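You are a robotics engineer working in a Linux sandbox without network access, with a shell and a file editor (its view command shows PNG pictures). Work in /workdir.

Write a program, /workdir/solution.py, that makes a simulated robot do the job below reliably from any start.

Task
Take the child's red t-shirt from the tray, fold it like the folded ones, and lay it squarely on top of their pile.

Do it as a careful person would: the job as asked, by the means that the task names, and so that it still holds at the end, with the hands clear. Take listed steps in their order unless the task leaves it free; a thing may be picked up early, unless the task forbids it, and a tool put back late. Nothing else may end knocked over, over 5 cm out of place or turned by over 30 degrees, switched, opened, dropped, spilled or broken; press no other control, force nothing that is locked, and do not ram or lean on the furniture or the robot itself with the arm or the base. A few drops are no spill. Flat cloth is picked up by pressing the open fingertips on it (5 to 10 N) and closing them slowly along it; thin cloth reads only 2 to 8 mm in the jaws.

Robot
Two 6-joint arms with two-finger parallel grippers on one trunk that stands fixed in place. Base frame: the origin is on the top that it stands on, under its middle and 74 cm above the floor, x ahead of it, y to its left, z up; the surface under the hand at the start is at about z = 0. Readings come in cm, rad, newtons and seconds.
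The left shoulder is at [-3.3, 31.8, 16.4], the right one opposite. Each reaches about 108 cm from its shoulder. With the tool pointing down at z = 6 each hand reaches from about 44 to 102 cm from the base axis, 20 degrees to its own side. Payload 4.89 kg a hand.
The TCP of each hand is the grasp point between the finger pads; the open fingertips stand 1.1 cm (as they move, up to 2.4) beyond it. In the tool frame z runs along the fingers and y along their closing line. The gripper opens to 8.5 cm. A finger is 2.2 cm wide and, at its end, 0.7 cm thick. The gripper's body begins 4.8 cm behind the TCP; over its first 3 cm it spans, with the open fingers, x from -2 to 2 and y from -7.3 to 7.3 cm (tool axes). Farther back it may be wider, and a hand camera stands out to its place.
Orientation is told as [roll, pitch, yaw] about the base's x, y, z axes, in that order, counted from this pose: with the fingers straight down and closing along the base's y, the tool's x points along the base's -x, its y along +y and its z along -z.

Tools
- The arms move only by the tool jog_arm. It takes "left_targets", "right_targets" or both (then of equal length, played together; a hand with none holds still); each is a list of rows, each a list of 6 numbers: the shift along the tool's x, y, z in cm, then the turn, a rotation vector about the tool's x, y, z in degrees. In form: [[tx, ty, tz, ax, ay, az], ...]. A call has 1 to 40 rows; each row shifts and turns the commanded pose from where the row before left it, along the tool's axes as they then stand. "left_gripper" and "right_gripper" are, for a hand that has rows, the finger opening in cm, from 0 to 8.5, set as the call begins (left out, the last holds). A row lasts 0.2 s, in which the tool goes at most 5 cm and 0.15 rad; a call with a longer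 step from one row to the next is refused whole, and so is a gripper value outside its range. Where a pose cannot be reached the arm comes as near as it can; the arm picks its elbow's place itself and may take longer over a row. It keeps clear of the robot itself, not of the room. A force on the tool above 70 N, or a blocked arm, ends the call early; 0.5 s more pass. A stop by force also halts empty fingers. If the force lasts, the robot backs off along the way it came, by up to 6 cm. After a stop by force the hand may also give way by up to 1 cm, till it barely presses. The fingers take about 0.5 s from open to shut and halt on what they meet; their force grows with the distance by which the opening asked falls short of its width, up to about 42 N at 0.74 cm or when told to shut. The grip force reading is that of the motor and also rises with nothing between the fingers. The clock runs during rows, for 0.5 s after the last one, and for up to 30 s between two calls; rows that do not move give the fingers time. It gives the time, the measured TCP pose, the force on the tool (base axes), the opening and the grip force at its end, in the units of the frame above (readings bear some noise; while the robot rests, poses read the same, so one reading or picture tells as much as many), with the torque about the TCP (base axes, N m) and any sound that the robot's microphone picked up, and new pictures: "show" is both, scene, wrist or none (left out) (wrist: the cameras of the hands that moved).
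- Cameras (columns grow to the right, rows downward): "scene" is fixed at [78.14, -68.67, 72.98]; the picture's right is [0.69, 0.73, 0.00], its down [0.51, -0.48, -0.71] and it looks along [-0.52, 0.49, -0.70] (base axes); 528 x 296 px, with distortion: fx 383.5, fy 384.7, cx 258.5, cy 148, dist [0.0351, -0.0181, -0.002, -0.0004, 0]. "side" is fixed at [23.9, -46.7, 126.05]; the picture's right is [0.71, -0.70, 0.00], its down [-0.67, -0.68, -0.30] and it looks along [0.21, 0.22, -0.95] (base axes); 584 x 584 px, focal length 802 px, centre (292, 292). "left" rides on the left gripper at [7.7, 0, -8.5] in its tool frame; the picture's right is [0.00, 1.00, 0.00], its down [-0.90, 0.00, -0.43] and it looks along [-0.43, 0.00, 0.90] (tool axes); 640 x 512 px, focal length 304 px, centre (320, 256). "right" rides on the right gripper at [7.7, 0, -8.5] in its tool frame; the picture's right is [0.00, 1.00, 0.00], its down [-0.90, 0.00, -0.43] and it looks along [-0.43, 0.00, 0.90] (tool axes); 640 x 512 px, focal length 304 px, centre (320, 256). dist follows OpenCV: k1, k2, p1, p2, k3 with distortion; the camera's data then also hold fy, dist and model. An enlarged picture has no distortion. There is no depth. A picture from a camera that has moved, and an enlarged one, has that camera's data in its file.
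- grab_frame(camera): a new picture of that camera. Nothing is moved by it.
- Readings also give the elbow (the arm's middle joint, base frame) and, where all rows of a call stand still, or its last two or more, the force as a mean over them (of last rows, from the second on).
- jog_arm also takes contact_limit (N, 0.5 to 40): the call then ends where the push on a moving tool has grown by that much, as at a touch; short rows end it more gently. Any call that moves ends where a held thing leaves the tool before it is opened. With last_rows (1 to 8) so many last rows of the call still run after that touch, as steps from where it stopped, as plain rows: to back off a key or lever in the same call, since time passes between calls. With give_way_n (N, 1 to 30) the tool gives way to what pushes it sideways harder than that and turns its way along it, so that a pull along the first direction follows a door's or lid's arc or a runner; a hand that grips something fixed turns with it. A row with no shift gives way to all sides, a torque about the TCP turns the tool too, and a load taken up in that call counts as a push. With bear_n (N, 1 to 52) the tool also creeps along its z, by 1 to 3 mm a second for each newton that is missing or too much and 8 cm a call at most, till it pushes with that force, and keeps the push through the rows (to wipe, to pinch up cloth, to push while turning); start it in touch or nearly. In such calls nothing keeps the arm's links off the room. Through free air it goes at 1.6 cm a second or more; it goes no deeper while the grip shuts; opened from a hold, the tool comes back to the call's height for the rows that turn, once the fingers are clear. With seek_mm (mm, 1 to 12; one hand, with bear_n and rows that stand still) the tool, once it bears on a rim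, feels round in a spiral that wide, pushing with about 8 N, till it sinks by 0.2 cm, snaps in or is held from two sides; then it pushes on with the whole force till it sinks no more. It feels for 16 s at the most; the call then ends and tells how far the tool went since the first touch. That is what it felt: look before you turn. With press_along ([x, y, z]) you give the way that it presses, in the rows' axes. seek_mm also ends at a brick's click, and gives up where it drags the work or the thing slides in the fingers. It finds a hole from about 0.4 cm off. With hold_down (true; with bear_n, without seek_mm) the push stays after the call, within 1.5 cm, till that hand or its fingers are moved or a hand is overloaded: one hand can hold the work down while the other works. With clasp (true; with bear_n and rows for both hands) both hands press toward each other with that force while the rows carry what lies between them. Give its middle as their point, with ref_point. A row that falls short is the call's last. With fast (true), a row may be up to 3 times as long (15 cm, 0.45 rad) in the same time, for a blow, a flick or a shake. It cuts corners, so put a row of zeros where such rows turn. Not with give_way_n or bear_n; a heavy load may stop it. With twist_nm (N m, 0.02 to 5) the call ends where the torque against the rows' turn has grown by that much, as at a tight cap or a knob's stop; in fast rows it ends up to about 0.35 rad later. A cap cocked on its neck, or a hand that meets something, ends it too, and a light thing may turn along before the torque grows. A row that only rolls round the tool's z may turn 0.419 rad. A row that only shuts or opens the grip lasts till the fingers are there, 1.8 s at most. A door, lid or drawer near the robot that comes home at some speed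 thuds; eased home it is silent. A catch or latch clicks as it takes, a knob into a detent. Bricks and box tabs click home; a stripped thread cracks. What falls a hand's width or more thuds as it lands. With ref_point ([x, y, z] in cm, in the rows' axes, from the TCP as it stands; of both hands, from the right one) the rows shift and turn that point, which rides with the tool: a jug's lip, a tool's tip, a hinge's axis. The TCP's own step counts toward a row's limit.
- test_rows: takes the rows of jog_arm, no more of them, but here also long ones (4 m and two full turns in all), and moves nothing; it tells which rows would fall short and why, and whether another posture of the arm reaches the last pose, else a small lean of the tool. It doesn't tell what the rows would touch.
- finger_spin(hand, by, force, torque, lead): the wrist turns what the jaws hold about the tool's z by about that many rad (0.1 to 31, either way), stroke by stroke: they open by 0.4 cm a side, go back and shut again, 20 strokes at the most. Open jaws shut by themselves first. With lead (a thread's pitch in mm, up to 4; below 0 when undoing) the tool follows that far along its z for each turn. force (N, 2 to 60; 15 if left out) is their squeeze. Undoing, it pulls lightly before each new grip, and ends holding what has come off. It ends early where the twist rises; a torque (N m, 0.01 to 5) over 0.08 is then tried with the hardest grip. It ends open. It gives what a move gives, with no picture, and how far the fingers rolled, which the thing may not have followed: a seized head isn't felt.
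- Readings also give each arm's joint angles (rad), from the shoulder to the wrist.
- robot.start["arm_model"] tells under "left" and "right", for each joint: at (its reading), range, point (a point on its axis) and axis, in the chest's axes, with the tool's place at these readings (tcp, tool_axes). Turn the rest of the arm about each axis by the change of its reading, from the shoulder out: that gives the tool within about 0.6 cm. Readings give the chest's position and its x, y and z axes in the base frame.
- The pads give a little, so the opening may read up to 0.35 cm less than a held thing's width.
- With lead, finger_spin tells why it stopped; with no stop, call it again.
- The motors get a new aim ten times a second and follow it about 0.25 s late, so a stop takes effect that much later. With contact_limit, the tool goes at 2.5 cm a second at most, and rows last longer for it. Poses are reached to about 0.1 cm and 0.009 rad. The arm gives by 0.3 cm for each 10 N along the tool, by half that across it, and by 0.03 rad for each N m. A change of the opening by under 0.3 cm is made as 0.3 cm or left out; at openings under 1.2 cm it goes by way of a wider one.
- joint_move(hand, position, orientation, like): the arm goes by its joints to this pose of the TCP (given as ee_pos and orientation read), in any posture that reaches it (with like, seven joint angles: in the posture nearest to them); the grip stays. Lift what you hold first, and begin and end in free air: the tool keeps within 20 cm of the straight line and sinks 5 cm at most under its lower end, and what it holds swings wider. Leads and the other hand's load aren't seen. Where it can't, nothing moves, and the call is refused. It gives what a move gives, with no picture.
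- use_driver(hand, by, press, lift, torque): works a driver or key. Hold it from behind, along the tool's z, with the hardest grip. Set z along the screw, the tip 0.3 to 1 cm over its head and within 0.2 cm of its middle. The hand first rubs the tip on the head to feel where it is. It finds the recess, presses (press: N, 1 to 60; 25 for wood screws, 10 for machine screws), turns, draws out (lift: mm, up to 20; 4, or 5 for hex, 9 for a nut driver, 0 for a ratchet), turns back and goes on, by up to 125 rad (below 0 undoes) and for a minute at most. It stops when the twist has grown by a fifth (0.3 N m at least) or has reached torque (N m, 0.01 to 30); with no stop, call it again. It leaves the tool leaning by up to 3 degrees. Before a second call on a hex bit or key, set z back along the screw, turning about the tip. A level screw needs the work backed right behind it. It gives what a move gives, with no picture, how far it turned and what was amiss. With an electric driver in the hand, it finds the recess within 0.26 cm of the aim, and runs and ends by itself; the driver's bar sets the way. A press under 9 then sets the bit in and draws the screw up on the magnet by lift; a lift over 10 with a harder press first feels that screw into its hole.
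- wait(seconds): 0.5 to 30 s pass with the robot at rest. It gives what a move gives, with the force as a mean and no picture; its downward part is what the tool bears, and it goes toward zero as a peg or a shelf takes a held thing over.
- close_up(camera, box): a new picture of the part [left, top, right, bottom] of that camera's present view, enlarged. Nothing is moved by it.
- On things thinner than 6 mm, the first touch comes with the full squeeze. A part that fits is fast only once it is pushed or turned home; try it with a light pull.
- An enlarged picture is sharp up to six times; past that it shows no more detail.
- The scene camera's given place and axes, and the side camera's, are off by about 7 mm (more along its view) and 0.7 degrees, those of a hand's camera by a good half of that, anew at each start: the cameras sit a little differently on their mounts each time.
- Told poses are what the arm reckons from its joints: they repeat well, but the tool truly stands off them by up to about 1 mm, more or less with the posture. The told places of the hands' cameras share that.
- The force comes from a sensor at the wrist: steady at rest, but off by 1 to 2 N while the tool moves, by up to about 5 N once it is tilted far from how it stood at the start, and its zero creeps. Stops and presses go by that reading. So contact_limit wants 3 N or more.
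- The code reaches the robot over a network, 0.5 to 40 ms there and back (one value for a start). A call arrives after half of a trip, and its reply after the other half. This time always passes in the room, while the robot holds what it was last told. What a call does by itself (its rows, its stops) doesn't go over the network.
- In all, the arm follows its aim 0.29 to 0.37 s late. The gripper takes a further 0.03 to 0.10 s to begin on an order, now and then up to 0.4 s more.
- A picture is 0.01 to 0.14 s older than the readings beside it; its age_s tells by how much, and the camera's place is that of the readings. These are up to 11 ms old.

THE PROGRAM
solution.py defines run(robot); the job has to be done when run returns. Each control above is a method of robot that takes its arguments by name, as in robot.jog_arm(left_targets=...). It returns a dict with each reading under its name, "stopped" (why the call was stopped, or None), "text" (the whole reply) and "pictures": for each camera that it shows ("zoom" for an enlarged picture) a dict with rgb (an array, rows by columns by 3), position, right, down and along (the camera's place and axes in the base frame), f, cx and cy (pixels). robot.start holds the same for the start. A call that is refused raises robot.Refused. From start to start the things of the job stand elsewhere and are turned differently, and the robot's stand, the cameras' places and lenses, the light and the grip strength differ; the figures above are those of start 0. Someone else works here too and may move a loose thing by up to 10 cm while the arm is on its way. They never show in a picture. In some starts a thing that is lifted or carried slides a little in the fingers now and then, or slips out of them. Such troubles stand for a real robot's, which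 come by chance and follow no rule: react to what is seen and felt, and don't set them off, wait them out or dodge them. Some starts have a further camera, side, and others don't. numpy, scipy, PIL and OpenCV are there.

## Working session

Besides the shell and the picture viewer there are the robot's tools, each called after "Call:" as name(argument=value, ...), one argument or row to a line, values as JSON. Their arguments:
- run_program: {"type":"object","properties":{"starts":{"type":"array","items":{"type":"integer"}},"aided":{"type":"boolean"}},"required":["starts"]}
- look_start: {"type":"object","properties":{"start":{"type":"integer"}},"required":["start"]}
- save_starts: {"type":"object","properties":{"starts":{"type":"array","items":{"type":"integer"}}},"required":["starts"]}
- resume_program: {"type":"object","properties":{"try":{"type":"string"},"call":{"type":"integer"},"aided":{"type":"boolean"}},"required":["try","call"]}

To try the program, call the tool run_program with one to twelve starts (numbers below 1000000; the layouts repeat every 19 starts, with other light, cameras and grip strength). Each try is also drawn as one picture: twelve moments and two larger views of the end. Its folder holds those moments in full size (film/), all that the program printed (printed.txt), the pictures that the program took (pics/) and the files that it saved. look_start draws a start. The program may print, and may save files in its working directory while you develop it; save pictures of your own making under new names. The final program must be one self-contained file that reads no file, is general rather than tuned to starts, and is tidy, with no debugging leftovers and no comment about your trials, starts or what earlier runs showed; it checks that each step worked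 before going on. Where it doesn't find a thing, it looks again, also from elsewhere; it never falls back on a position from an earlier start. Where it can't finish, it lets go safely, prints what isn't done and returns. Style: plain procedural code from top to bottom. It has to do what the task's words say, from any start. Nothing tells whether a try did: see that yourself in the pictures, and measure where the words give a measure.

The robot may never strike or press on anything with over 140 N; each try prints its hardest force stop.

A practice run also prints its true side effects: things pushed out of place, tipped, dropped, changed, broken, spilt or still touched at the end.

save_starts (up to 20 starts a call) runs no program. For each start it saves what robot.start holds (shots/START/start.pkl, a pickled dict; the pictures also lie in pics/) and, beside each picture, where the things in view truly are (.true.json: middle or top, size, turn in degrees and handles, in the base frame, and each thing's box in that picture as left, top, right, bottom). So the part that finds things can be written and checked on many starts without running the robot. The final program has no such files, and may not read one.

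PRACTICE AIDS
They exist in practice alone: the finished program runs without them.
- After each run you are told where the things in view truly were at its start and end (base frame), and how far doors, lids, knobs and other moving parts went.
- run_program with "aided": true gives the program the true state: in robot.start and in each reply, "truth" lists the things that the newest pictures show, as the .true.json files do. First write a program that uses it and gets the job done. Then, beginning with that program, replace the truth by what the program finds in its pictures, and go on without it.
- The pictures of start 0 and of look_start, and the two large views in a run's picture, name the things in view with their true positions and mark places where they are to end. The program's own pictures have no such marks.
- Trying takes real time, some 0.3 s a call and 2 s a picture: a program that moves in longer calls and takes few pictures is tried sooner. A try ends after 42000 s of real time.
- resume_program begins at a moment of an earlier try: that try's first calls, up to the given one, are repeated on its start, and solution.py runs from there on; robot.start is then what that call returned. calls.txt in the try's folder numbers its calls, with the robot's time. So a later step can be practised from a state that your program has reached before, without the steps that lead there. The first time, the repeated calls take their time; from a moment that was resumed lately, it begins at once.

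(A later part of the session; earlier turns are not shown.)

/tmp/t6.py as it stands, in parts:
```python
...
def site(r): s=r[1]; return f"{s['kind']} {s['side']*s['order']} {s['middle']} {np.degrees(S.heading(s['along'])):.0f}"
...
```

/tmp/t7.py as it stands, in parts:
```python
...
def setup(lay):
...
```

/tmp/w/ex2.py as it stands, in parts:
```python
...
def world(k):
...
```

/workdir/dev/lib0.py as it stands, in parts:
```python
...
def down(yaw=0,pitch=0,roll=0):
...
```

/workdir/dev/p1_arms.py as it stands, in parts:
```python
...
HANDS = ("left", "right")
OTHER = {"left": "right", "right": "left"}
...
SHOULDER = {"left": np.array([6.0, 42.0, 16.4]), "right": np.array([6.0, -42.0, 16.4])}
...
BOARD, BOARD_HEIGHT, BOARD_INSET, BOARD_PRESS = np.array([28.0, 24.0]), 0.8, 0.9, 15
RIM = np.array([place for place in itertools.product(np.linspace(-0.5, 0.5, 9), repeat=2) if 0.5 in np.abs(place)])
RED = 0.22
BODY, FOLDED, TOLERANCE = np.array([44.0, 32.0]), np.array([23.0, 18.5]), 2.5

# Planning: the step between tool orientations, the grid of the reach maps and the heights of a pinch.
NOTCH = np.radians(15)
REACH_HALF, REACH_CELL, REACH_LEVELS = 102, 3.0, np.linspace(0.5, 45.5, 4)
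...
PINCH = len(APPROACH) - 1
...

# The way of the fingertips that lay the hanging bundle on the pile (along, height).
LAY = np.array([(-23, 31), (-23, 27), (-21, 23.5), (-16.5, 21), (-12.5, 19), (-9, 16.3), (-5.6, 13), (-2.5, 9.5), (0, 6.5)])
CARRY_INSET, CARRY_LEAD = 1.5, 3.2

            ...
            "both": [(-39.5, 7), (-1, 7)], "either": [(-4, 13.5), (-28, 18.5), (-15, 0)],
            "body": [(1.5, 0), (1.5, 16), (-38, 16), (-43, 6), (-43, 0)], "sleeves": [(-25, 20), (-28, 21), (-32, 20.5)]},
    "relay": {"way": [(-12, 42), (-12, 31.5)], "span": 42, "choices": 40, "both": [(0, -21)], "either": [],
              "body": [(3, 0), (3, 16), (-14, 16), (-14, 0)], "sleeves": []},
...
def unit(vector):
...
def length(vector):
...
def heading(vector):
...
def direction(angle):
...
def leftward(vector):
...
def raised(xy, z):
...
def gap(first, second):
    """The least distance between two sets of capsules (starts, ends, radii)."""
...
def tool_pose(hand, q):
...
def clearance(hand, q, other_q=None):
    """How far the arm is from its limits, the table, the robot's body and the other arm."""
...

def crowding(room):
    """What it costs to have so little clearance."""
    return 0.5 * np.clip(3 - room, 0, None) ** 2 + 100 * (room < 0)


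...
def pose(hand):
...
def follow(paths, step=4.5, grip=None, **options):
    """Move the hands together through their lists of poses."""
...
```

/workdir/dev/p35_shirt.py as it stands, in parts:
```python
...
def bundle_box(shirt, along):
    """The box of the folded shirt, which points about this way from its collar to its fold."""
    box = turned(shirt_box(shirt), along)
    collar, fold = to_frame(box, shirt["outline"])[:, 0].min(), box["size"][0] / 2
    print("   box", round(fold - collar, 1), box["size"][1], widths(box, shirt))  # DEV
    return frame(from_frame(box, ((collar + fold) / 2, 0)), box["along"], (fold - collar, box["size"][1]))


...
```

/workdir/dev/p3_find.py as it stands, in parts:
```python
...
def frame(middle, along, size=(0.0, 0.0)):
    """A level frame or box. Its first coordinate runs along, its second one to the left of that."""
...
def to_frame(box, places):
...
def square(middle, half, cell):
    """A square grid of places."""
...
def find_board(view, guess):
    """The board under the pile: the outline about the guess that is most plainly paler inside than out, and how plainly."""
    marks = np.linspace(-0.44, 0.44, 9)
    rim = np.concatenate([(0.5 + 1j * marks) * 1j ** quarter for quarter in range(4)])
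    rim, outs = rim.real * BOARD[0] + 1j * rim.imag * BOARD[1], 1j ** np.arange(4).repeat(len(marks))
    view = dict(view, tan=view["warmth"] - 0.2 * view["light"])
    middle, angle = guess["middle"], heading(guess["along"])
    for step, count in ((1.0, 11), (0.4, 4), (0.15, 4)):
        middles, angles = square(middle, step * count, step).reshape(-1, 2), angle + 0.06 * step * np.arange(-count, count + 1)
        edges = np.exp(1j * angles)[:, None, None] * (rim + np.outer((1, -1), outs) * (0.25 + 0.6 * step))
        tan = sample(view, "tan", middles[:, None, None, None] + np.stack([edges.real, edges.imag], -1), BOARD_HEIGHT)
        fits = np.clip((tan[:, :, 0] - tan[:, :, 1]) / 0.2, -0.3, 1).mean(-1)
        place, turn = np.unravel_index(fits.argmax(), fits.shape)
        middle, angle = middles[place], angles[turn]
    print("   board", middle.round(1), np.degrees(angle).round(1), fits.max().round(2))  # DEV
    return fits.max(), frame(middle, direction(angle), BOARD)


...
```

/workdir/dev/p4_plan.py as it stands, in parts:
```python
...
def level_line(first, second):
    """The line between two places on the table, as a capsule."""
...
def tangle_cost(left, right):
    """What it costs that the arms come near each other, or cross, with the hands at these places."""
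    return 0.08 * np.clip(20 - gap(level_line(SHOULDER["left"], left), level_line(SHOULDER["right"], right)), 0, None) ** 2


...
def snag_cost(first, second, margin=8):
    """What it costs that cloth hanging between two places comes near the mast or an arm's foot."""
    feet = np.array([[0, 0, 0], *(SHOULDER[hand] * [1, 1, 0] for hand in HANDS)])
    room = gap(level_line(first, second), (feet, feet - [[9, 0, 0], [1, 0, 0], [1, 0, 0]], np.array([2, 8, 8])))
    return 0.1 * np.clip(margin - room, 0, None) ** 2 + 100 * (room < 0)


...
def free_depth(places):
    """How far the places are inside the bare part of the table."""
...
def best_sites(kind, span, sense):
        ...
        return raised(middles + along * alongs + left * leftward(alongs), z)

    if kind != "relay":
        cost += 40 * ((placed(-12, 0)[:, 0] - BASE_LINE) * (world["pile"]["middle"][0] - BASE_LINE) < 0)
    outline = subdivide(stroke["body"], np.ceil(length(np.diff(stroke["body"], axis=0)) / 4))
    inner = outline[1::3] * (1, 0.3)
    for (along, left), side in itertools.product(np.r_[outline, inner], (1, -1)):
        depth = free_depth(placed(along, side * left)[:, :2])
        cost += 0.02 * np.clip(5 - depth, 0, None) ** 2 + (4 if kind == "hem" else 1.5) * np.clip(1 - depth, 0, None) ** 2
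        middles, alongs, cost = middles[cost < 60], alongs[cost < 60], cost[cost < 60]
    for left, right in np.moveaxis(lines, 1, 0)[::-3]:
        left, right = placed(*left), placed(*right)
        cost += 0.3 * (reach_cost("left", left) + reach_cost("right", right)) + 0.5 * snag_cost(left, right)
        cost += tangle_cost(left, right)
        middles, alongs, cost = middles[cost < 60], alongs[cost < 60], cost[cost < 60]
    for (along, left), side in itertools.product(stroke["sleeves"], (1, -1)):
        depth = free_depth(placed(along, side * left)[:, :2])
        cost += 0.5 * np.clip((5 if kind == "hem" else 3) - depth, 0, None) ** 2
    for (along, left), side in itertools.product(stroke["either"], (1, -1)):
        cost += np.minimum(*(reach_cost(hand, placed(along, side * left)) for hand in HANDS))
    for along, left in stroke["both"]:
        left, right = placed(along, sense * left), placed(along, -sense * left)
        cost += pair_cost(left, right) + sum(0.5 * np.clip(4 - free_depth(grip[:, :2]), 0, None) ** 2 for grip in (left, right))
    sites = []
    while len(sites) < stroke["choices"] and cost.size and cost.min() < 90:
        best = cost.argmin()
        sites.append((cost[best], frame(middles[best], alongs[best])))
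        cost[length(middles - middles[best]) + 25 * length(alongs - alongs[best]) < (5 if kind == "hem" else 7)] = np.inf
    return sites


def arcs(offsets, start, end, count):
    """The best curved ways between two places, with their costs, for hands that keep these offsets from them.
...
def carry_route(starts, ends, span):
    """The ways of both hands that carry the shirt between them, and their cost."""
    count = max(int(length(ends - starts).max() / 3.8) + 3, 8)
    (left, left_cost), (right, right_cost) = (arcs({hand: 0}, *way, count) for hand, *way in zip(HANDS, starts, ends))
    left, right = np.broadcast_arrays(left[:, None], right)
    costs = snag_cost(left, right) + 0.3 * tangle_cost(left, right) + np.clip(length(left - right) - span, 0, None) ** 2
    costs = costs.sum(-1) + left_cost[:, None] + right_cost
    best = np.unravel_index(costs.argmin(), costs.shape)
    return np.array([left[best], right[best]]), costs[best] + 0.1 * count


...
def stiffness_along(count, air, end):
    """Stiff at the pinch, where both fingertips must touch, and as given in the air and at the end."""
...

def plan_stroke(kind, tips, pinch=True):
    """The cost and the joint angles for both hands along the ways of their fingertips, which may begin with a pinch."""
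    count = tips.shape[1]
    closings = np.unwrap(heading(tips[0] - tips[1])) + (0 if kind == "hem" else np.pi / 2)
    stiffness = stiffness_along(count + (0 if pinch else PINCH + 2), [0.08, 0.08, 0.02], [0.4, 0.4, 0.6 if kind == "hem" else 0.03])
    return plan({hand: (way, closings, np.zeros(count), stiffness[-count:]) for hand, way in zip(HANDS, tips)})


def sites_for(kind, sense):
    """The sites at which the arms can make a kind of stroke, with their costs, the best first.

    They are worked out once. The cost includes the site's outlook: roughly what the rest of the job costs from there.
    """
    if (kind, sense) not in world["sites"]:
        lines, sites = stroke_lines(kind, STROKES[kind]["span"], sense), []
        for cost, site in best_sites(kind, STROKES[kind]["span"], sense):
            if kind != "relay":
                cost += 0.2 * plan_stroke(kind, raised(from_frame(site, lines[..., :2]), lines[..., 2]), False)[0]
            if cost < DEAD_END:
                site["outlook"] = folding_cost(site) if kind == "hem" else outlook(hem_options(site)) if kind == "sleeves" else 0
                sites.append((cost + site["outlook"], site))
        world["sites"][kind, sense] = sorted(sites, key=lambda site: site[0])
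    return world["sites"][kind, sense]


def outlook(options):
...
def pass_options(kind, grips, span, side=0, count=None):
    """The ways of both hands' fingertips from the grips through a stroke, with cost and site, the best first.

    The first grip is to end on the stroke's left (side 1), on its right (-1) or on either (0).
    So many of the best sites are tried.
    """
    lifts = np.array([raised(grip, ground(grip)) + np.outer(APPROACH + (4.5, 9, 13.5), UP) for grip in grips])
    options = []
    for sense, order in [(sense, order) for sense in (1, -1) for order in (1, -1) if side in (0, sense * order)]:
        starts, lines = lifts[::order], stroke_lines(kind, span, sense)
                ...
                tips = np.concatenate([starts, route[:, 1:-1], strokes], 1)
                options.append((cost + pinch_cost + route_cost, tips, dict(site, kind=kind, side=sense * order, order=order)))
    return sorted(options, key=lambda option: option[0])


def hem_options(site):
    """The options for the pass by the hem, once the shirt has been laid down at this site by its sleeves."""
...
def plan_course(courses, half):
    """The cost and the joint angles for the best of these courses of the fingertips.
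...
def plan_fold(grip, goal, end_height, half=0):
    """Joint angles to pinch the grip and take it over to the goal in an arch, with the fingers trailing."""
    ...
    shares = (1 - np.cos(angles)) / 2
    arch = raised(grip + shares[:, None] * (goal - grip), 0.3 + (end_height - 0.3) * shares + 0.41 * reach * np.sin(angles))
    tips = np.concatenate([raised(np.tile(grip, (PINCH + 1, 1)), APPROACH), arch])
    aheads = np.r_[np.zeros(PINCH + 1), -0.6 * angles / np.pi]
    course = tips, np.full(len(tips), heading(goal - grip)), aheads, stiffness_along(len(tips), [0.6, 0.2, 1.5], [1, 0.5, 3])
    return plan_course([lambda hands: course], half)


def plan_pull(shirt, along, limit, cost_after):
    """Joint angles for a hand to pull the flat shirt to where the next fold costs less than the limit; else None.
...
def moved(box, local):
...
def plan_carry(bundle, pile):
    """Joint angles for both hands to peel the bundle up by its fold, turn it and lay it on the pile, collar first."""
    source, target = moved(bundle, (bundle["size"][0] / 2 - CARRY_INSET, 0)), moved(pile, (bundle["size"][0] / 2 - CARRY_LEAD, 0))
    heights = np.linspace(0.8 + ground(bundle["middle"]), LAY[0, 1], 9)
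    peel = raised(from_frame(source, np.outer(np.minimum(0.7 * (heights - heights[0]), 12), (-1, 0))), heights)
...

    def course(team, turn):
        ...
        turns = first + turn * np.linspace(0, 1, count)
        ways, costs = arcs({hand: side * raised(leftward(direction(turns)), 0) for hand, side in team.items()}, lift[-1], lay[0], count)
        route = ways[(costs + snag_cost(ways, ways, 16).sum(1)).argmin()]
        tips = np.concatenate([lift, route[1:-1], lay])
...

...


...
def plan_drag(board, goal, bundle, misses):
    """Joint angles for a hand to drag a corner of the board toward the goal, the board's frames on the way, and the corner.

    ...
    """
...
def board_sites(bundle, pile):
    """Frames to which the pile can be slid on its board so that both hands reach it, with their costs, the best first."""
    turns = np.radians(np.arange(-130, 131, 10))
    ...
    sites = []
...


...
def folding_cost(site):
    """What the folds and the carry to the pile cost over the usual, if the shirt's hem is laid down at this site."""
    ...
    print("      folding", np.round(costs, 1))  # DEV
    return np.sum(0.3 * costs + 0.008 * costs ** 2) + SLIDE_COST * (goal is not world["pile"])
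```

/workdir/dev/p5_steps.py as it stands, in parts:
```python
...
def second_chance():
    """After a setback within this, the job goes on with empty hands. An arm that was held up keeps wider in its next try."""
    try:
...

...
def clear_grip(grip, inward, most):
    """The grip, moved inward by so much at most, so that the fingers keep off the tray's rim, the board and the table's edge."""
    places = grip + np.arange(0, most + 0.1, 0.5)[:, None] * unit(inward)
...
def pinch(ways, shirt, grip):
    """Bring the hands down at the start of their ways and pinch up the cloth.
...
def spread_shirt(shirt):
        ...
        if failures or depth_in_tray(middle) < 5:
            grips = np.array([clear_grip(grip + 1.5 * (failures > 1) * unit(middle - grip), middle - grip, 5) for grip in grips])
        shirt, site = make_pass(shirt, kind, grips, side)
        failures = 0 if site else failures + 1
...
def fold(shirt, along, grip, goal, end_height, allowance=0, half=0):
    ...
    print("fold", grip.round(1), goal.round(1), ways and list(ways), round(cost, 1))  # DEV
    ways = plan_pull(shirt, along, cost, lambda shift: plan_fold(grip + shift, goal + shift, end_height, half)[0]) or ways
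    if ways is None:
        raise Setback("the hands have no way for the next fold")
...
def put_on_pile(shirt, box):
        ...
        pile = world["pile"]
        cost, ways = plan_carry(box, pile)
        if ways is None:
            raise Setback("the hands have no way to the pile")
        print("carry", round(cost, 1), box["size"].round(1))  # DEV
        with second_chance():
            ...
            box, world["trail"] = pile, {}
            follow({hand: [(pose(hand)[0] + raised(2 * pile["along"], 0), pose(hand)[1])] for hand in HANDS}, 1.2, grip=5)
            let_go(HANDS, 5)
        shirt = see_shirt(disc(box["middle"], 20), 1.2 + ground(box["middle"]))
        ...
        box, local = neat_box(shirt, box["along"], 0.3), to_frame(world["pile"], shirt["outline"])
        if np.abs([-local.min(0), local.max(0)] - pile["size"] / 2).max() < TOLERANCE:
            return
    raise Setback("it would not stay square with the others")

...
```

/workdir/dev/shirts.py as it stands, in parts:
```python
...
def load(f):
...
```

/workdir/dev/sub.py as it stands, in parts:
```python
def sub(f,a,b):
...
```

```bash
cd /workdir; mkdir -p /tmp/w; cat > /tmp/w/c8.py <<'E'
import sys; sys.path.insert(0,'/workdir/dev/t')
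from t7 import *
setup(8)
st=pickle.load(open('/workdir/runs/040_start673/state.pkl','rb')); S.world.update(table=st['table'],tray=st['tray'])
P=S.world['pile']=S.frame((17.7,15.5),S.direction(np.radians(68)),(23.05,19.15))
g=np.array([[39.3,-27],[27.2,-32.6]]); al=S.leftward(S.unit(g[0]-g[1])); B=S.frame(g.mean(0)-al*(11.85-1.5),al,(23.7,17))
print(B, S.world['table'], S.world['tray'])
def show(w):
    for i in range(len(w['left'])):
        o=[]
        for h in S.HANDS:
            t,a=S.tool_pose(h,w[h][i]); o+=[(t+2.4*a[:,2]).round(0), 'lean %2d'%np.degrees(np.arccos(min(1,-a[2,2]))),'cl %4d'%(np.degrees(S.heading(a[:,1]))%180), '%.1f'%S.clearance(h,w[h][i],w[S.OTHER[h]][i])]
        print(i,*o)
c,w=S.plan_carry(B,P); print(c); show(w)
for r,goal in S.board_sites(B,P):
    print(round(r,1),goal['middle'],np.degrees(S.heading(goal['along'])).round(),S.plan_carry(B,goal)[0])
E
OMP_NUM_THREADS=1 python /tmp/w/c8.py & (OMP_NUM_THREADS=1 python /tmp/w/ex2.py 673 > /tmp/w/a8.txt 2>&1); wait; cat /tmp/w/a8.txt; grep "option\|folding" runs/040_start673/log.txt | head -70 | cut -c1-150
```

```text
{'middle': array([ 37.59709509, -39.19283047]), 'along': array([-0.42000919,  0.90751985]), 'axes': array([[-0.42000919,  0.90751985],
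       [-0.90751985, -0.42000919]]), 'size': array([23.7, 17. ])} {'middle': array([ 25.10229073, -18.03122292]), 'along': array([0.70710678, 0.70710678]), 'axes': array([[ 0.70710678,  0.70710678],
       [-0.70710678,  0.70710678]]), 'size': array([ 80., 111.])} {'middle': array([ 68.20259912, -28.76450394]), 'along': array([0.79863551, 0.60181502]), 'axes': array([[ 0.79863551,  0.60181502],
       [-0.60181502,  0.79863551]]), 'size': array([27.5, 27.5])}
73.56598271070018
0 [ 39. -27.  17.] lean  0 cl  114 2.4 [ 27. -33.  17.] lean  0 cl  114 2.4
1 [ 39. -27.  13.] lean  0 cl  114 2.4 [ 27. -33.  13.] lean  0 cl  114 2.4
2 [ 39. -27.   9.] lean  0 cl  114 2.4 [ 27. -33.   9.] lean  0 cl  114 2.4
3 [ 39. -27.   5.] lean  0 cl  114 2.4 [ 27. -33.   5.] lean  0 cl  114 1.8
4 [ 39. -27.   1.] lean 14 cl  114 1.8 [ 27. -33.   1.] lean 14 cl  114 1.8
5 [ 40. -29.   5.] lean  0 cl  114 2.4 [ 28. -35.   5.] lean  0 cl  114 1.7
6 [ 42. -32.   8.] lean  0 cl  114 2.4 [ 29. -37.   8.] lean  0 cl  114 2.4
7 [ 43. -34.  12.] lean  0 cl  114 2.4 [ 30. -40.  12.] lean  0 cl  114 2.4
8 [ 44. -37.  16.] lean  0 cl  114 2.4 [ 32. -42.  16.] lean  0 cl  114 2.4
9 [ 44. -38.  20.] lean 15 cl  114 3.1 [ 32. -44.  20.] lean  0 cl  114 3.1
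10 [ 44. -38.  23.] lean 14 cl  114 3.1 [ 32. -44.  23.] lean  0 cl  114 3.1
11 [ 44. -38.  27.] lean 15 cl  114 3.1 [ 32. -44.  27.] lean  0 cl  114 3.1
12 [ 44. -38.  31.] lean 14 cl  114 2.8 [ 32. -44.  31.] lean  0 cl  114 3.1
13 [ 45. -34.  31.] lean 14 cl  111 3.1 [ 32. -39.  31.] lean  0 cl  111 3.1
14 [ 44. -31.  31.] lean 14 cl  108 3.1 [ 32. -35.  31.] lean  0 cl  108 3.1
15 [ 44. -28.  31.] lean  0 cl  105 3.1 [ 31. -32.  31.] lean 15 cl  105 3.1
16 [ 43. -25.  31.] lean  0 cl  102 3.1 [ 30. -28.  31.] lean 15 cl  102 3.1
17 [ 42. -22.  31.] lean  0 cl   99 3.1 [ 29. -24.  31.] lean 14 cl   99 3.1
18 [ 41. -19.  31.] lean  0 cl   96 3.1 [ 28. -21.  31.] lean 14 cl   96 3.1
19 [ 40. -17.  31.] lean  0 cl   92 3.1 [ 26. -18.  31.] lean 14 cl   92 3.1
20 [ 38. -14.  31.] lean  0 cl   89 3.1 [ 25. -14.  31.] lean 14 cl   89 3.1
21 [ 36. -12.  31.] lean  0 cl   86 3.1 [ 23. -11.  31.] lean 15 cl   86 3.1
22 [ 34. -10.  31.] lean  0 cl   83 3.1 [21. -8. 31.] lean 15 cl   83 3.1
23 [31. -8. 31.] lean  0 cl   80 3.0 [18. -5. 31.] lean 15 cl   80 3.0
24 [29. -6. 31.] lean  0 cl   77 2.7 [15. -3. 31.] lean 14 cl   77 2.7
25 [25. -4. 31.] lean  0 cl   74 2.4 [13. -0. 31.] lean 14 cl   74 2.4
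26 [22. -2. 31.] lean  0 cl   71 2.7 [ 9.  2. 31.] lean 14 cl   56 2.7
27 [19. -0. 31.] lean  0 cl   82 2.6 [ 6.  5. 31.] lean 14 cl   53 1.5
28 [19. -0. 27.] lean  0 cl   82 2.6 [ 6.  5. 27.] lean 14 cl   53 0.6
29 [19.  2. 23.] lean  0 cl   82 1.7 [ 7.  7. 24.] lean 15 cl   68 1.4
30 [21.  6. 21.] lean  0 cl   82 4.0 [ 9. 11. 21.] lean 29 cl   68 2.4
31 [22.  9. 19.] lean  0 cl   82 2.6 [10. 14. 19.] lean 29 cl   82 2.6
32 [24. 13. 16.] lean 14 cl   82 2.7 [11. 18. 16.] lean 45 cl   82 2.7
33 [25. 16. 13.] lean 29 cl   68 1.2 [13. 21. 13.] lean 61 cl   68 1.2
34 [26. 19. 10.] lean 29 cl   82 0.3 [14. 24.  9.] lean 46 cl   68 0.3
35 [27. 21.  6.] lean 29 cl   82 0.1 [15. 26.  7.] lean 45 cl   82 0.1
33.5 [17.7 15.5] 68.0 73.56598271070018
41.1 [21.7 13.5] -62.0 43.05510981105498
46.3 [23.7  5.5] -62.0 inf
47.8 [21.7 11.5] 58.0 68.88581713759473
673 8 42 340s
   1 [ 40. -44.] -65 total 81 outlook 58  1.5  9.8  2.6 24.1  8.  53. ; [14.  6.  2. 12.  5.  8.] -0.2
   1 [ 40. -48.] -70 total 82 outlook 60  1.5 17.2  1.9 15.5 12.2 54.8; [ 9.  5.  5. 13.  9.  9.] 0.1
   -1 [ 24. -22.] -140 total 91 outlook 10  1.5  1.5  1.1  1.1 18.6  0. ; [-1.  3. 17. 10.  2.  1.] -0.7
   -1 [ 26. -26.] -130 total 102 outlook 19  1.5  1.5  1.1  1.1 28.7  6. ; [ 0.  0. 15. 14.  3.  4.] 0.9
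   1 [ 38. -46.] -75 total 108 outlook 83  1.5  2.3  3.5 46.2 13.6 57.5; [ 9.  9.  6.  9. 10.  5.] -0.1
 48.4  109       folding [  1.7   1.5   1.1   1.1 180.   44.6]
 48.4  134       folding [  1.5   1.5   1.1   1.1 106.8  49.9]
 48.4  152       folding [  1.5   1.5   1.1   1.1 180.   41.6]
 48.4  169       folding [ 1.5 17.2  1.9 15.5 12.2 50.5]
 48.4  187       folding [ 1.5  9.8  2.6 24.1  8.  48.5]
 48.4  205       folding [ 1.5  2.3  3.5 46.2 13.6 52.6]
 48.4  239       folding [ 1.5  1.5  1.1  1.1 99.9 48.8]
 48.4  270       folding [  1.5   2.3   1.1   1.1 177.3  48.9]
 48.4  292       folding [  1.5   1.5   1.1   1.1 180.   40.5]
 48.4  342       folding [ 1.5  2.3  3.7 73.2 22.3 64.5]
 48.4  360       folding [ 1.5 16.   3.5 36.7  0.4 58. ]
 48.4  382       folding [  3.3   1.5   1.1   1.1 180.   38.2]
 48.4  401       folding [ 1.5  2.4  4.2 73.7 12.4 59.6]
 48.4  451       folding [ 1.5  1.5  4.  98.2 16.9 64.1]
 48.4  473       folding [  1.5   1.5   1.1   1.1 180.   38.9]
 48.4  504       folding [  4.2   4.5   1.1   1.1 180.   50.9]
 48.4  540       folding [ 1.5  1.5  1.1  1.1 65.  51.6]
 48.4  590       folding [ 1.8 28.5  3.4 21.8 24.  63.3]
 48.4  612       folding [ 1.5  1.5  1.1  1.1 96.5 38.8]
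 48.4  645       folding [ 1.5  1.5  1.1  1.1 83.2 48.8]
 48.4  679       folding [  1.5   2.3   1.1   1.1 180.   49.2]
 48.4  697       folding [ 1.5 97.2  1.6  9.7  6.7 48.6]
 48.4  727       folding [  4.7   2.1   1.1   1.1 180.   47.2]
 48.4  761       folding [  1.5   1.5   1.1   1.1 179.8  40.2]
 48.4  780       folding [50.8  5.9 31.5  1.1  0.  25.1]
 48.4  826       folding [ 15.7   4.2  65.1   1.1  15.4 106.4]
 48.4  858       folding [  1.7   2.8   1.1   1.1 180.   25. ]
 48.4  887       folding [  9.1   8.6   1.1   1.1 180.    9.9]
 48.4  930       folding [  8.2   1.8 180.    1.1   4.5  69.5]
 48.4  948       folding [55.4  6.5 16.1  1.1  0.  26.4]
 48.4  981       folding [  1.5   2.1   1.1   1.1 180.   37.9]
 48.4  998       folding [75.7  8.4  2.4  1.1  0.  14.4]
 48.4 1014       folding [ 54.8   6.3  12.3   1.1 180.   14.7]
 48.4 1051       folding [ 13.9   4.2 180.    1.1   0.  101.3]
 48.4 1075       folding [ 28.6   8.    1.1   1.1 180.   11.8]
 48.4 1095       folding [ 1.5  1.5 15.   3.  44.7  0. ]
 48.4 1112       folding [  1.5   1.5   1.1   1.1 180.    0. ]
 48.4 1124       folding [56.1  6.4 16.9  2.9 41.4 16.4]
 48.4 1145       folding [  1.5   1.5   1.1   1.1 118.6  48.8]
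 48.4 1156       folding [ 1.5  1.5 10.8  1.2 19.4  0. ]
 48.4 1171       folding [ 1.5  1.5  1.1  1.1 28.7  6. ]
 48.4 1180       folding [ 1.5  1.5 12.5  1.9 16.5  0. ]
 48.4 1243    option 107.9 sleeves 1 [ 20. -34.] -115 dp inf
 48.4 1247    option 107.9 sleeves 1 [ 24. -32.] -105 dp inf
 48.4 1249    option 118.5 sleeves 1 [52.  4.] 50 dp 9.6
 48.4 1252       option 95.0 hem 1 [ 40. -44.] -65 dp 13.7
 48.4 1254       option 96.7 hem 1 [ 40. -48.] -70 dp 14.5
114.0 1944    option 100.7 hem 1 [ 40. -44.] -65 dp 22.1
114.0 1946    option 102.1 hem 1 [ 40. -48.] -70 dp 22.3
413.3 5022    option 95.5 sleeves 1 [ 20. -34.] -115 dp 18.9
413.3 5024       option 79.0 hem 1 [ 40. -44.] -65 dp 8.5
413.3 5025    option 95.7 sleeves 1 [ 24. -32.] -105 dp 17.2
413.3 5027       option 79.3 hem 1 [ 40. -44.] -65 dp 7.9
461.9 5885    option 90.5 hem 1 [ 40. -44.] -65 dp 99.9
461.9 5887    option 92.4 hem 1 [ 40. -48.] -70 dp 100.1
461.9 5889    option 117.0 hem 1 [ 38. -46.] -75 dp 104.2
461.9 5891    option 122.0 hem -1 [ 16. -22.] -155 dp 107.5
461.9 5893    option 122.5 hem -1 [ 14. -20.] -160 dp 112.5
461.9 5894    option 123.6 hem 1 [ 38. -42.] -60 dp 104.8
461.9 5897    option 129.5 hem -1 [ 26. -26.] -130 dp 109.3
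518.7 6382    option 79.0 hem 1 [ 40. -44.] -65 dp 6.7
560.2 6924    option 85.1 hem 1 [ 40. -44.] -65 dp inf
560.2 6926    option 87.5 hem 1 [ 40. -48.] -70 dp inf
560.2 6928    option 107.5 hem -1 [ 16. -22.] -155 dp 7.9
596.1 7261    option 92.2 sleeves -1 [ 20. -38.] -150 dp inf
596.1 7263    option 92.6 sleeves -1 [ 18. -34.] -160 dp inf
596.1 7265    option 92.7 sleeves 1 [ 24. -32.] -105 dp inf
596.1 7267    option 93.0 sleeves -1 [ 20. -38.] -170 dp inf
596.1 7270    option 93.1 sleeves -1 [ 22. -44.] -165 dp inf
596.1 7272    option 93.1 sleeves -1 [ 20. -28.] -165 dp inf
```

```bash
cd /workdir; for r in 036_start578 039_start635 039_start654; do echo $r; grep "option\| pass \|flat?" runs/$r/log.txt | head -24 | cut -c1-170; done; cat dev/t/t6.py
```

```text
036_start578
 45.9  530    option 85.1 sleeves 1 [ 50. -20.] -50 dp 12.6
 45.9  536       option 64.6 hem -1 [ 26. -24.] -135 dp 3.6
 45.9  542    option 85.7 sleeves 1 [ 48. -22.] -40 dp 11.1
 45.9  547       option 64.8 hem -1 [ 26. -24.] -135 dp 2.6
 45.9  551    option 87.0 sleeves 1 [ 46. -24.] -55 dp 15.5
 45.9  556    option 87.1 sleeves 1 [ 50. -20.] -30 dp 9.6
 45.9  561       option 65.8 hem -1 [ 26. -24.] -135 dp 2.9
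 45.9  561 pass sleeves 1 [[58.7, -24.8], [77.5, -30.9]] sleeves 1 [ 48. -22.] -40
115.1  857    option 64.6 hem -1 [ 26. -24.] -135 dp 3.9
115.1  857 pass hem 1 [[22.0, -17.0], [40.2, 1.9]] hem -1 [ 26. -24.] -135
151.1 1110    flat? [44.2 32.5] [5.4 4.9] [-1.5 -3.8] 1.5 1433.75
151.1 1113    option 64.5 hem -1 [ 26. -24.] -135 dp 3.0
151.1 1113 pass hem 1 [[34.0, -33.5], [16.5, -15.9]] hem -1 [ 26. -24.] -135
188.6 1363    flat? [44.2 32. ] [5.2 4. ] [-1.5 -5. ] 2.0 1415.375
188.6 1366    option 64.5 hem -1 [ 26. -24.] -135 dp 2.1
188.6 1366 pass hem 1 [[34.0, -31.7], [17.5, -15.1]] hem -1 [ 26. -24.] -135
217.0 1538    flat? [43.7 32. ] [5.  3.5] [-3.  -5.4] 2.7 1390.9375
039_start635
 47.0 1265    option 101.4 sleeves 1 [ 20. -34.] -115 dp inf
 47.0 1272    option 102.9 sleeves 1 [ 26. -34.] -110 dp inf
 47.0 1278    option 111.6 sleeves 1 [52.  4.] 50 dp 9.6
 47.0 1283       option 87.8 hem 1 [ 40. -44.] -65 dp 13.7
 47.0 1289    option 117.6 sleeves -1 [ 22. -42.] -160 dp 115.4
 47.0 1294    option 118.2 sleeves -1 [ 20. -38.] -170 dp 111.2
 47.0 1294 pass sleeves 1 [[59.0, -24.9], [77.2, -30.9]] sleeves 1 [52.  4.] 50 area 268.9375
115.1 1860    option 96.3 hem 1 [ 40. -44.] -65 dp 17.6
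115.1 1863    option 98.4 hem -1 [ 26. -24.] -135 dp 1.2
115.1 1863 pass hem 1 [[47.2, -22.2], [28.0, -3.5]] hem -1 [ 26. -24.] -135 area 915.3125
149.5 2123    flat? [44.5 32.5] [6.  2.6] [-1.7 -3.1] 1.9 1434.375
039_start654
 48.5 1520    option 101.4 sleeves 1 [ 24. -32.] -105 dp inf
 48.5 1523    option 101.6 sleeves 1 [ 20. -34.] -115 dp inf
 48.5 1525    option 111.2 sleeves 1 [52.  4.] 50 dp 9.6
 48.5 1527       option 88.8 hem 1 [ 40. -44.] -65 dp 13.7
 48.5 1527 pass sleeves 1 [[59.0, -24.8], [77.8, -30.9]] sleeves 1 [52.  4.] 50 area 283.9375
116.5 2042    option 94.7 hem 1 [ 40. -44.] -65 dp 17.5
116.5 2044    option 96.5 hem 1 [ 40. -48.] -70 dp 17.5
116.5 2044 pass hem 1 [[46.8, -22.1], [27.2, -3.9]] hem 1 [ 40. -44.] -65 area 952.75
151.0 2310    flat? [44.5 32.5] [4.7 3.6] [-1.5 -2. ] 0.7 1413.875
361.4 4373    option 89.4 sleeves 1 [ 24. -32.] -105 dp 18.6
361.4 4375       option 73.1 hem 1 [ 40. -44.] -65 dp 7.9
361.4 4378    option 89.6 sleeves 1 [ 20. -34.] -115 dp 19.5
361.4 4380       option 72.8 hem 1 [ 40. -44.] -65 dp 8.5
361.4 4380 pass sleeves 1 [[15.3, 27.9], [23.5, 5.0]] sleeves 1 [ 24. -32.] -105 area 396.625
426.6 4930    option 88.3 sleeves -1 [ 20. -38.] -150 dp 124.8
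426.6 4932       option 72.9 hem 1 [ 40. -44.] -65 dp 8.5
426.6 4934    option 88.8 sleeves -1 [ 20. -34.] -160 dp 121.3
426.6 4937       option 72.8 hem 1 [ 40. -44.] -65 dp 7.5
426.6 4939    option 89.0 sleeves -1 [ 30. -22.] -130 dp 120.1
426.6 4942       option 73.0 hem 1 [ 40. -44.] -65 dp 7.5
426.6 4944    option 89.0 sleeves -1 [ 20. -38.] -170 dp 121.7
426.6 4946       option 72.9 hem 1 [ 40. -44.] -65 dp 7.5
426.6 4948    option 89.2 sleeves -1 [ 20. -28.] -165 dp 121.3
426.6 4951       option 72.7 hem 1 [ 40. -44.] -65 dp 7.5
import os
from t7 import *
SH=np.array([(2.4,16),(-25.5,16),(-25,20),(-31,22),(-37.5,15),(-41.6,6)]); SH=np.r_[SH,(SH*[1,-1])[::-1]]
SL=np.array([(1,23),(-10,16),(-30,15)]); SL=np.r_[SL,(SL*[1,-1])[::-1]]
def site(r): s=r[1]; return f"{s['kind']} {s['side']*s['order']} {s['middle']} {np.degrees(S.heading(s['along'])):.0f}"
def draw(lay,sites):
    im=np.full((330,330,3),255,'u1'); c=S.world['table']['middle']*[1,.4]
    px=lambda P:(165-2.1*(np.array(P)-c)[...,::-1]).astype('i4')
    box=lambda b,m=0:S.from_frame(b,np.array([(1,1),(1,-1),(-1,-1),(-1,1)])*(b['size']/2+m))
    for P,col in[(box(S.world['table']),(0,0,0)),(box(S.world['tray']),(128,128,128)),(box(S.world['pile']),(0,180,220)),(box(S.world['pile'],2.6),(0,180,220))]+sites: cv2.polylines(im,[px(P)],True,col,1,cv2.LINE_AA)
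    for p,r in(((6,42),7.6),((6,-42),7.6),((0,0),5.4)): cv2.circle(im,tuple(map(int,px(p))),int(r*2.1),(0,0,0))
    cv2.imwrite(f'/tmp/site{lay:02}.png',label(im,lay))
for lay in map(int,sys.argv[1:]):
    if not os.path.exists(f'/workdir/shots/{lay}/start.pkl'): print('no',lay); continue
    m=setup(lay); t0=time.time(); P=[]
    t=truth(lay)['wash tray']; F=S.frame(t['centre'][:2],S.direction(np.radians(t['yaw']-97)))
    r,x=q(S.plan_pass,'sleeves',S.from_frame(F,[(-6,8),(6.6,-6.9)]),42,1); o=[lay,r and site(r),x.split('planned')[-1]]
    if r and r[1]['kind']=='relay': r,x=q(S.plan_pass,'sleeves',S.from_frame(r[1],[(0,21),(0,-21)])[::r[1]['side']],42,1); o+=[r and site(r),x.split('planned')[-1]]
    if r:
        P+=[(S.from_frame(r[1],SL),(255,128,0))]
        t1=time.time(); r,x=q(S.plan_pass,'hem',S.from_frame(r[1],[(-24.5,-13.5),(-24.5,13.5)]),28,1); o+=[r and site(r),r and q(S.folding_cost,r[1])[1][14:],x.split('planned')[-1],round(time.time()-t0)]
    if r:
        P+=[(S.from_frame(r[1],SH),(0,0,255))]; B=S.frame(S.from_frame(r[1],(-7,0)),-r[1]['along'],S.FOLDED); c,G=S.plan_delivery(B,S.world['pile'])
        o+=['direct %.0f'%S.plan_carry(B,S.world['pile'])[0],'goal (%.0f,%.0f) %.0f carry %.0f'%(*G['middle'],np.degrees(S.heading(G['along'])),S.plan_carry(B,G)[0])]
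        P+=[(S.from_frame(G,np.array([(1,1),(1,-1),(-1,-1),(-1,1)])*S.BOARD/2),(0,160,0))]
    print(*[str(k)[:60] for k in o],sep=' | ',flush=True); draw(lay,P)
```

```bash
cd /workdir; cat dev/sub.py; cat > dev/final.sh <<'E'
#!/bin/bash
# final.sh: the parts without their DEV lines -> solution.py
cd /workdir; cat dev/p1_*.py dev/p2_*.py dev/p3_*.py dev/p35_*.py dev/p4_*.py dev/p5_*.py | grep -v "# DEV" > solution.py; python -m py_compile solution.py && wc -l solution.py
python dev/lint.py solution.py
E
chmod +x dev/final.sh
cat > dev/lint.py <<'E'
import ast,sys,builtins
src=open(sys.argv[1]).read(); T=ast.parse(src)
for i,l in enumerate(src.splitlines(),1):
    if len(l)>120: print('long',i,len(l),l.strip()[:60])
top=set()
for n in T.body:
    if isinstance(n,(ast.FunctionDef,ast.ClassDef)): top.add(n.name)
    elif isinstance(n,(ast.Import,ast.ImportFrom)): top|={a.asname or a.name for a in n.names}
    else: top|={x.id for x in ast.walk(n) if isinstance(x,ast.Name) and isinstance(x.ctx,ast.Store)}
used={x.id for x in ast.walk(T) if isinstance(x,ast.Name) and isinstance(x.ctx,ast.Load)}
print('unused top:',top-used-{'run'})
for f in T.body:
    if isinstance(f,ast.FunctionDef):
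        st={x.id for x in ast.walk(f) if isinstance(x,ast.Name) and isinstance(x.ctx,ast.Store)}|{x.arg for x in ast.walk(f) if isinstance(x,ast.arg)}|{x.name for x in ast.walk(f) if isinstance(x,(ast.FunctionDef,ast.ExceptHandler)) and x is not f and x.name}
        ld={x.id for x in ast.walk(f) if isinstance(x,ast.Name) and isinstance(x.ctx,ast.Load)}
        if st-ld-{'_'}: print(f.name,'unused',st-ld-{'_'})
        if ld-st-top-set(dir(builtins)): print(f.name,'UNDEFINED',ld-st-top-set(dir(builtins)))
        if st&top: print(f.name,'shadows',st&top)
E
dev/final.sh
```

```text
def sub(f,a,b):
    f='/workdir/dev/'+f; s=open(f).read(); assert s.count(a)==1,(f,s.count(a),a); open(f,'w').write(s.replace(a,b))
def between(f,a,b,new):
    f='/workdir/dev/'+f; s=open(f).read(); i=s.index(a); j=s.index(b,i+1) if b else len(s); open(f,'w').write(s[:i]+new+s[j:])
1667 solution.py
long 58 124 LAY = np.array([(-23, 31), (-23, 27), (-21, 23.5), (-16.5, 2
long 69 122 "body": [(1.5, 0), (1.5, 16), (-38, 16), (-43, 6), (-43, 0)]
long 539 124 """The board under the pile: the outline about the guess tha
long 546 127 middles, angles = square(middle, step * count, step).reshape
long 749 123 return 0.08 * np.clip(20 - gap(level_line(SHOULDER["left"], 
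long 810 122 cost += 0.02 * np.clip(5 - depth, 0, None) ** 2 + (4 if kind
long 824 128 cost += pair_cost(left, right) + sum(0.5 * np.clip(4 - free_
long 829 121 cost[length(middles - middles[best]) + 25 * length(alongs - 
long 936 132 stiffness = stiffness_along(count + (0 if pinch else PINCH +
long 951 129 site["outlook"] = folding_cost(site) if kind == "hem" else o
long 977 126 options.append((cost + pinch_cost + route_cost, tips, dict(s
long 1050 124 arch = raised(grip + shares[:, None] * (goal - grip), 0.3 + 
long 1053 125 course = tips, np.full(len(tips), heading(goal - grip)), ahe
long 1080 130 source, target = moved(bundle, (bundle["size"][0] / 2 - CARR
long 1091 136 ways, costs = arcs({hand: side * raised(leftward(direction(t
long 1130 124 """Joint angles for a hand to drag a corner of the board tow
long 1167 122 """Frames to which the pile can be slid on its board so that
long 1266 125 """After a setback within this, the job goes on with empty h
long 1367 129 """The grip, moved inward by so much at most, so that the fi
long 1463 129 grips = np.array([clear_grip(grip + 1.5 * (failures > 1) * u
long 1480 122 ways = plan_pull(shirt, along, cost, lambda shift: plan_fold
long 1597 122 follow({hand: [(pose(hand)[0] + raised(2 * pile["along"], 0)
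unused top: set()
find_board shadows {'place'}
bundle_box shadows {'fold'}
ground shadows {'place'}
plan_stroke shadows {'pinch'}
plan_fold unused {'hands'}
trailed shadows {'place'}
unmoved shadows {'place'}
slide_board shadows {'place'}
put_on_pile unused {'cost'}
```

```bash
cd /workdir/dev; cat > /tmp/e1.py <<'E'
from sub import *
A,F,H,P,T='p1_arms.py','p3_find.py','p35_shirt.py','p4_plan.py','p5_steps.py'
sub(A,'''(-12.5, 19), (-9, 16.3), (-5.6, 13), (-2.5, 9.5), (0, 6.5)])''','''(-12.5, 19), (-9, 16.3), (-5.6, 13),
                (-2.5, 9.5), (0, 6.5)])''')
sub(A,'''# The way of the fingertips that lay the hanging bundle on the pile (along, height).
''','''# The way of the fingertips that lay the hanging bundle on the pile (along, height), and how far inside its
# fold they take it up and put it down.
''')
sub(A,'''(-43, 6), (-43, 0)], "sleeves":''','''(-43, 6), (-43, 0)],
            "sleeves":''')
sub(A,'''RIM = np.array([place for place in itertools.product(np.linspace(-0.5, 0.5, 9), repeat=2) if 0.5 in np.abs(place)])
''','''RIM = np.array([uv for uv in itertools.product(np.linspace(-0.5, 0.5, 9), repeat=2) if 0.5 in np.abs(uv)])
''')
sub(A,'''# Planning: the step between tool orientations, the grid of the reach maps and the heights of a pinch.
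''','''# Planning: the step between tool orientations, the grid of the reach maps, the heights of a pinch, the costs
# of having to slide the board and of a dead end, and after how many setbacks the job is given up.
''')
sub(F,'''"""The board under the pile: the outline about the guess that is most plainly paler inside than out, and how plainly."""''',
 '''"""How plainly the pile's board shows, and its frame: the outline near the guess that is palest inside."""''')
sub(F,'''        middles, angles = square(middle, step * count, step).reshape(-1, 2), angle + 0.06 * step * np.arange(-count, count + 1)
''','''        middles = square(middle, step * count, step).reshape(-1, 2)
        angles = angle + 0.06 * step * np.arange(-count, count + 1)
''')
sub(H,'''    collar, fold = to_frame(box''','''    collar, crease = to_frame(box''')
sub(H,'round(fold - collar, 1)','round(crease - collar, 1)')
sub(H,'''((collar + fold) / 2, 0)), box["along"], (fold - collar,''','''((collar + crease) / 2, 0)), box["along"], (crease - collar,''')
sub(P,'''    return 0.08 * np.clip(20 - gap(level_line(SHOULDER["left"], left), level_line(SHOULDER["right"], right)), 0, None) ** 2
''','''    return 0.08 * shortfall(gap(level_line(SHOULDER["left"], left), level_line(SHOULDER["right"], right)), 20)
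''')
sub(A,'''def crowding(room):
    """What it costs to have so little clearance."""
    return 0.5 * np.clip(3 - room, 0, None) ** 2 + 100 * (room < 0)
''','''def shortfall(room, wanted):
    """The square of what the room lacks."""
    return np.clip(wanted - room, 0, None) ** 2


def crowding(room):
    """What it costs to have so little clearance."""
    return 0.5 * shortfall(room, 3) + 100 * (room < 0)
''')
sub(P,'0.1 * np.clip(margin - room, 0, None) ** 2','0.1 * shortfall(room, margin)')
sub(P,'''0.02 * np.clip(5 - depth, 0, None) ** 2 + (4 if kind == "hem" else 1.5) * np.clip(1 - depth, 0, None) ** 2''','''0.02 * shortfall(depth, 5) + (4 if kind == "hem" else 1.5) * shortfall(depth, 1)''')
sub(P,'''0.5 * np.clip((5 if kind == "hem" else 3) - depth, 0, None) ** 2''','''0.5 * shortfall(depth, 5 if kind == "hem" else 3)''')
sub(P,'''sum(0.5 * np.clip(4 - free_depth(grip[:, :2]), 0, None) ** 2 for grip''','''sum(0.5 * shortfall(free_depth(grip[:, :2]), 4) for grip''')
sub(P,'''        cost[length(middles - middles[best]) + 25 * length(alongs - alongs[best]) < (5 if kind == "hem" else 7)] = np.inf
''','''        difference = length(middles - middles[best]) + 25 * length(alongs - alongs[best])
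        cost[difference < (5 if kind == "hem" else 7)] = np.inf
''')
sub(P,'np.clip(length(left - right) - span, 0, None) ** 2','shortfall(span, length(left - right))')
sub(P,'''def plan_stroke(kind, tips, pinch=True):''','''def plan_stroke(kind, tips, pinching=True):''')
sub(P,'''    stiffness = stiffness_along(count + (0 if pinch else PINCH + 2), [0.08, 0.08, 0.02], [0.4, 0.4, 0.6 if kind == "hem" else 0.03])
''','''    at_end = [0.4, 0.4, 0.6 if kind == "hem" else 0.03]
    stiffness = stiffness_along(count + (0 if pinching else PINCH + 2), [0.08, 0.08, 0.02], at_end)
''')
sub(P,'''                site["outlook"] = folding_cost(site) if kind == "hem" else outlook(hem_options(site)) if kind == "sleeves" else 0
                sites.append((cost + site["outlook"], site))
''','''                rest = folding_cost(site) if kind == "hem" else outlook(hem_options(site)) if kind == "sleeves" else 0
                sites.append((cost + rest, dict(site, outlook=rest)))
''')
sub(P,'''                options.append((cost + pinch_cost + route_cost, tips, dict(site, kind=kind, side=sense * order, order=order)))
''','''                site = dict(site, kind=kind, side=sense * order, order=order)
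                options.append((cost + pinch_cost + route_cost, tips, site))
''')
sub(P,'''    arch = raised(grip + shares[:, None] * (goal - grip), 0.3 + (end_height - 0.3) * shares + 0.41 * reach * np.sin(angles))
''','''    heights = 0.3 + (end_height - 0.3) * shares + 0.41 * reach * np.sin(angles)
    arch = raised(grip + shares[:, None] * (goal - grip), heights)
''')
sub(P,'''    course = tips, np.full(len(tips), heading(goal - grip)), aheads, stiffness_along(len(tips), [0.6, 0.2, 1.5], [1, 0.5, 3])
    return plan_course([lambda hands: course], half)
''','''    stiffness = stiffness_along(len(tips), [0.6, 0.2, 1.5], [1, 0.5, 3])
    return plan_course([lambda _: (tips, np.full(len(tips), heading(goal - grip)), aheads, stiffness)], half)
''')
sub(P,'''    source, target = moved(bundle, (bundle["size"][0] / 2 - CARRY_INSET, 0)), moved(pile, (bundle["size"][0] / 2 - CARRY_LEAD, 0))
''','''    source = moved(bundle, (bundle["size"][0] / 2 - CARRY_INSET, 0))
    target = moved(pile, (bundle["size"][0] / 2 - CARRY_LEAD, 0))
''')
sub(P,'''        ways, costs = arcs({hand: side * raised(leftward(direction(turns)), 0) for hand, side in team.items()}, lift[-1], lay[0], count)
''','''        offsets = {hand: side * raised(leftward(direction(turns)), 0) for hand, side in team.items()}
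        ways, costs = arcs(offsets, lift[-1], lay[0], count)
''')
sub(P,'''"""Joint angles for a hand to drag a corner of the board toward the goal, the board's frames on the way, and the corner.''','''"""Joint angles to drag a corner of the board toward the goal, the board's frames on the way, and the corner.''')
sub(P,'''"""Frames to which the pile can be slid on its board so that both hands reach it, with their costs, the best first."""''','''"""Frames to which the pile can be slid so that both hands reach it, with their costs, the best first."""''')
sub(P,'''SLIDE_COST * (goal is not world["pile"])''','''SLIDE_COST * (goal is not world["pile"] or delivery > 54)''')
sub(T,'''"""After a setback within this, the job goes on with empty hands. An arm that was held up keeps wider in its next try."""''','''"""After a setback within this, the job goes on with empty hands. An arm that was held up then keeps wider."""''')
sub(T,'''"""The grip, moved inward by so much at most, so that the fingers keep off the tray's rim, the board and the table's edge."""''','''"""The grip, moved inward by so much at most, away from the tray's rim, the board and the table's edge."""''')
sub(T,'''            grips = np.array([clear_grip(grip + 1.5 * (failures > 1) * unit(middle - grip), middle - grip, 5) for grip in grips])
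''','''            grips = grips + 1.5 * (failures > 1) * unit(middle - grips)
            grips = np.array([clear_grip(grip, middle - grip, 5) for grip in grips])
''')
sub(T,'''    ways = plan_pull(shirt, along, cost, lambda shift: plan_fold(grip + shift, goal + shift, end_height, half)[0]) or ways
''','''    pull = plan_pull(shirt, along, cost, lambda shift: plan_fold(grip + shift, goal + shift, end_height, half)[0])
    ways = pull or ways
''')
sub(T,'''        cost, ways = plan_carry(box, pile)
''','''        ways = plan_carry(box, pile)[1]
''')
sub(T,'''round(cost, 1), box["size"].round(1))  # DEV''','''round(plan_carry(box, pile)[0], 1), box["size"].round(1))  # DEV''')
sub(T,'''            follow({hand: [(pose(hand)[0] + raised(2 * pile["along"], 0), pose(hand)[1])] for hand in HANDS}, 1.2, grip=5)
''','''            outward = raised(2 * pile["along"], 0)
            follow({hand: [(pose(hand)[0] + outward, pose(hand)[1])] for hand in HANDS}, 1.2, grip=5)
''')
sub(T,'''        if np.abs([-local.min(0), local.max(0)] - pile["size"] / 2).max() < TOLERANCE:
            return
''','''        off = np.abs([-local.min(0), local.max(0)] - pile["size"] / 2).max()
        if off < TOLERANCE:
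            long, wide = np.ptp(local, axis=0)
            print(f"The shirt lies on the pile, {long:.1f} by {wide:.1f} cm and within {off:.1f} cm of its edges.")
            return
''')
E
PYTHONPATH=. python /tmp/e1.py && ./final.sh && ./build.sh dev/x_log.py && cd t && (OMP_NUM_THREADS=1 timeout 560 python t6.py 8 > /tmp/w/t8.txt 2>&1 & OMP_NUM_THREADS=1 timeout 560 python t6.py 5 > /tmp/w/t5.txt 2>&1; wait; cat /tmp/w/t8.txt /tmp/w/t5.txt)
```

```text
1689 solution.py
unused top: set()
gap shadows {'uv'}
1748 solution.py
8 | sleeves 1 [52.  4.] 50 |  162.8; | hem 1 [ 40. -44.] -65 |  1.5  9.8  2.6 24.1  8.  53. ; |  138.0; | 495 | direct 63 | goal (17,15) 67 carry 63
5 | sleeves 1 [ 48. -22.] -40 |  169.7; | hem -1 [ 10. -14.] 145 | 51.6  6.3 26.4  1.1  5.6 19.7; |  138.8; | 357 | direct 30 | goal (21,16) 66 carry 30
```

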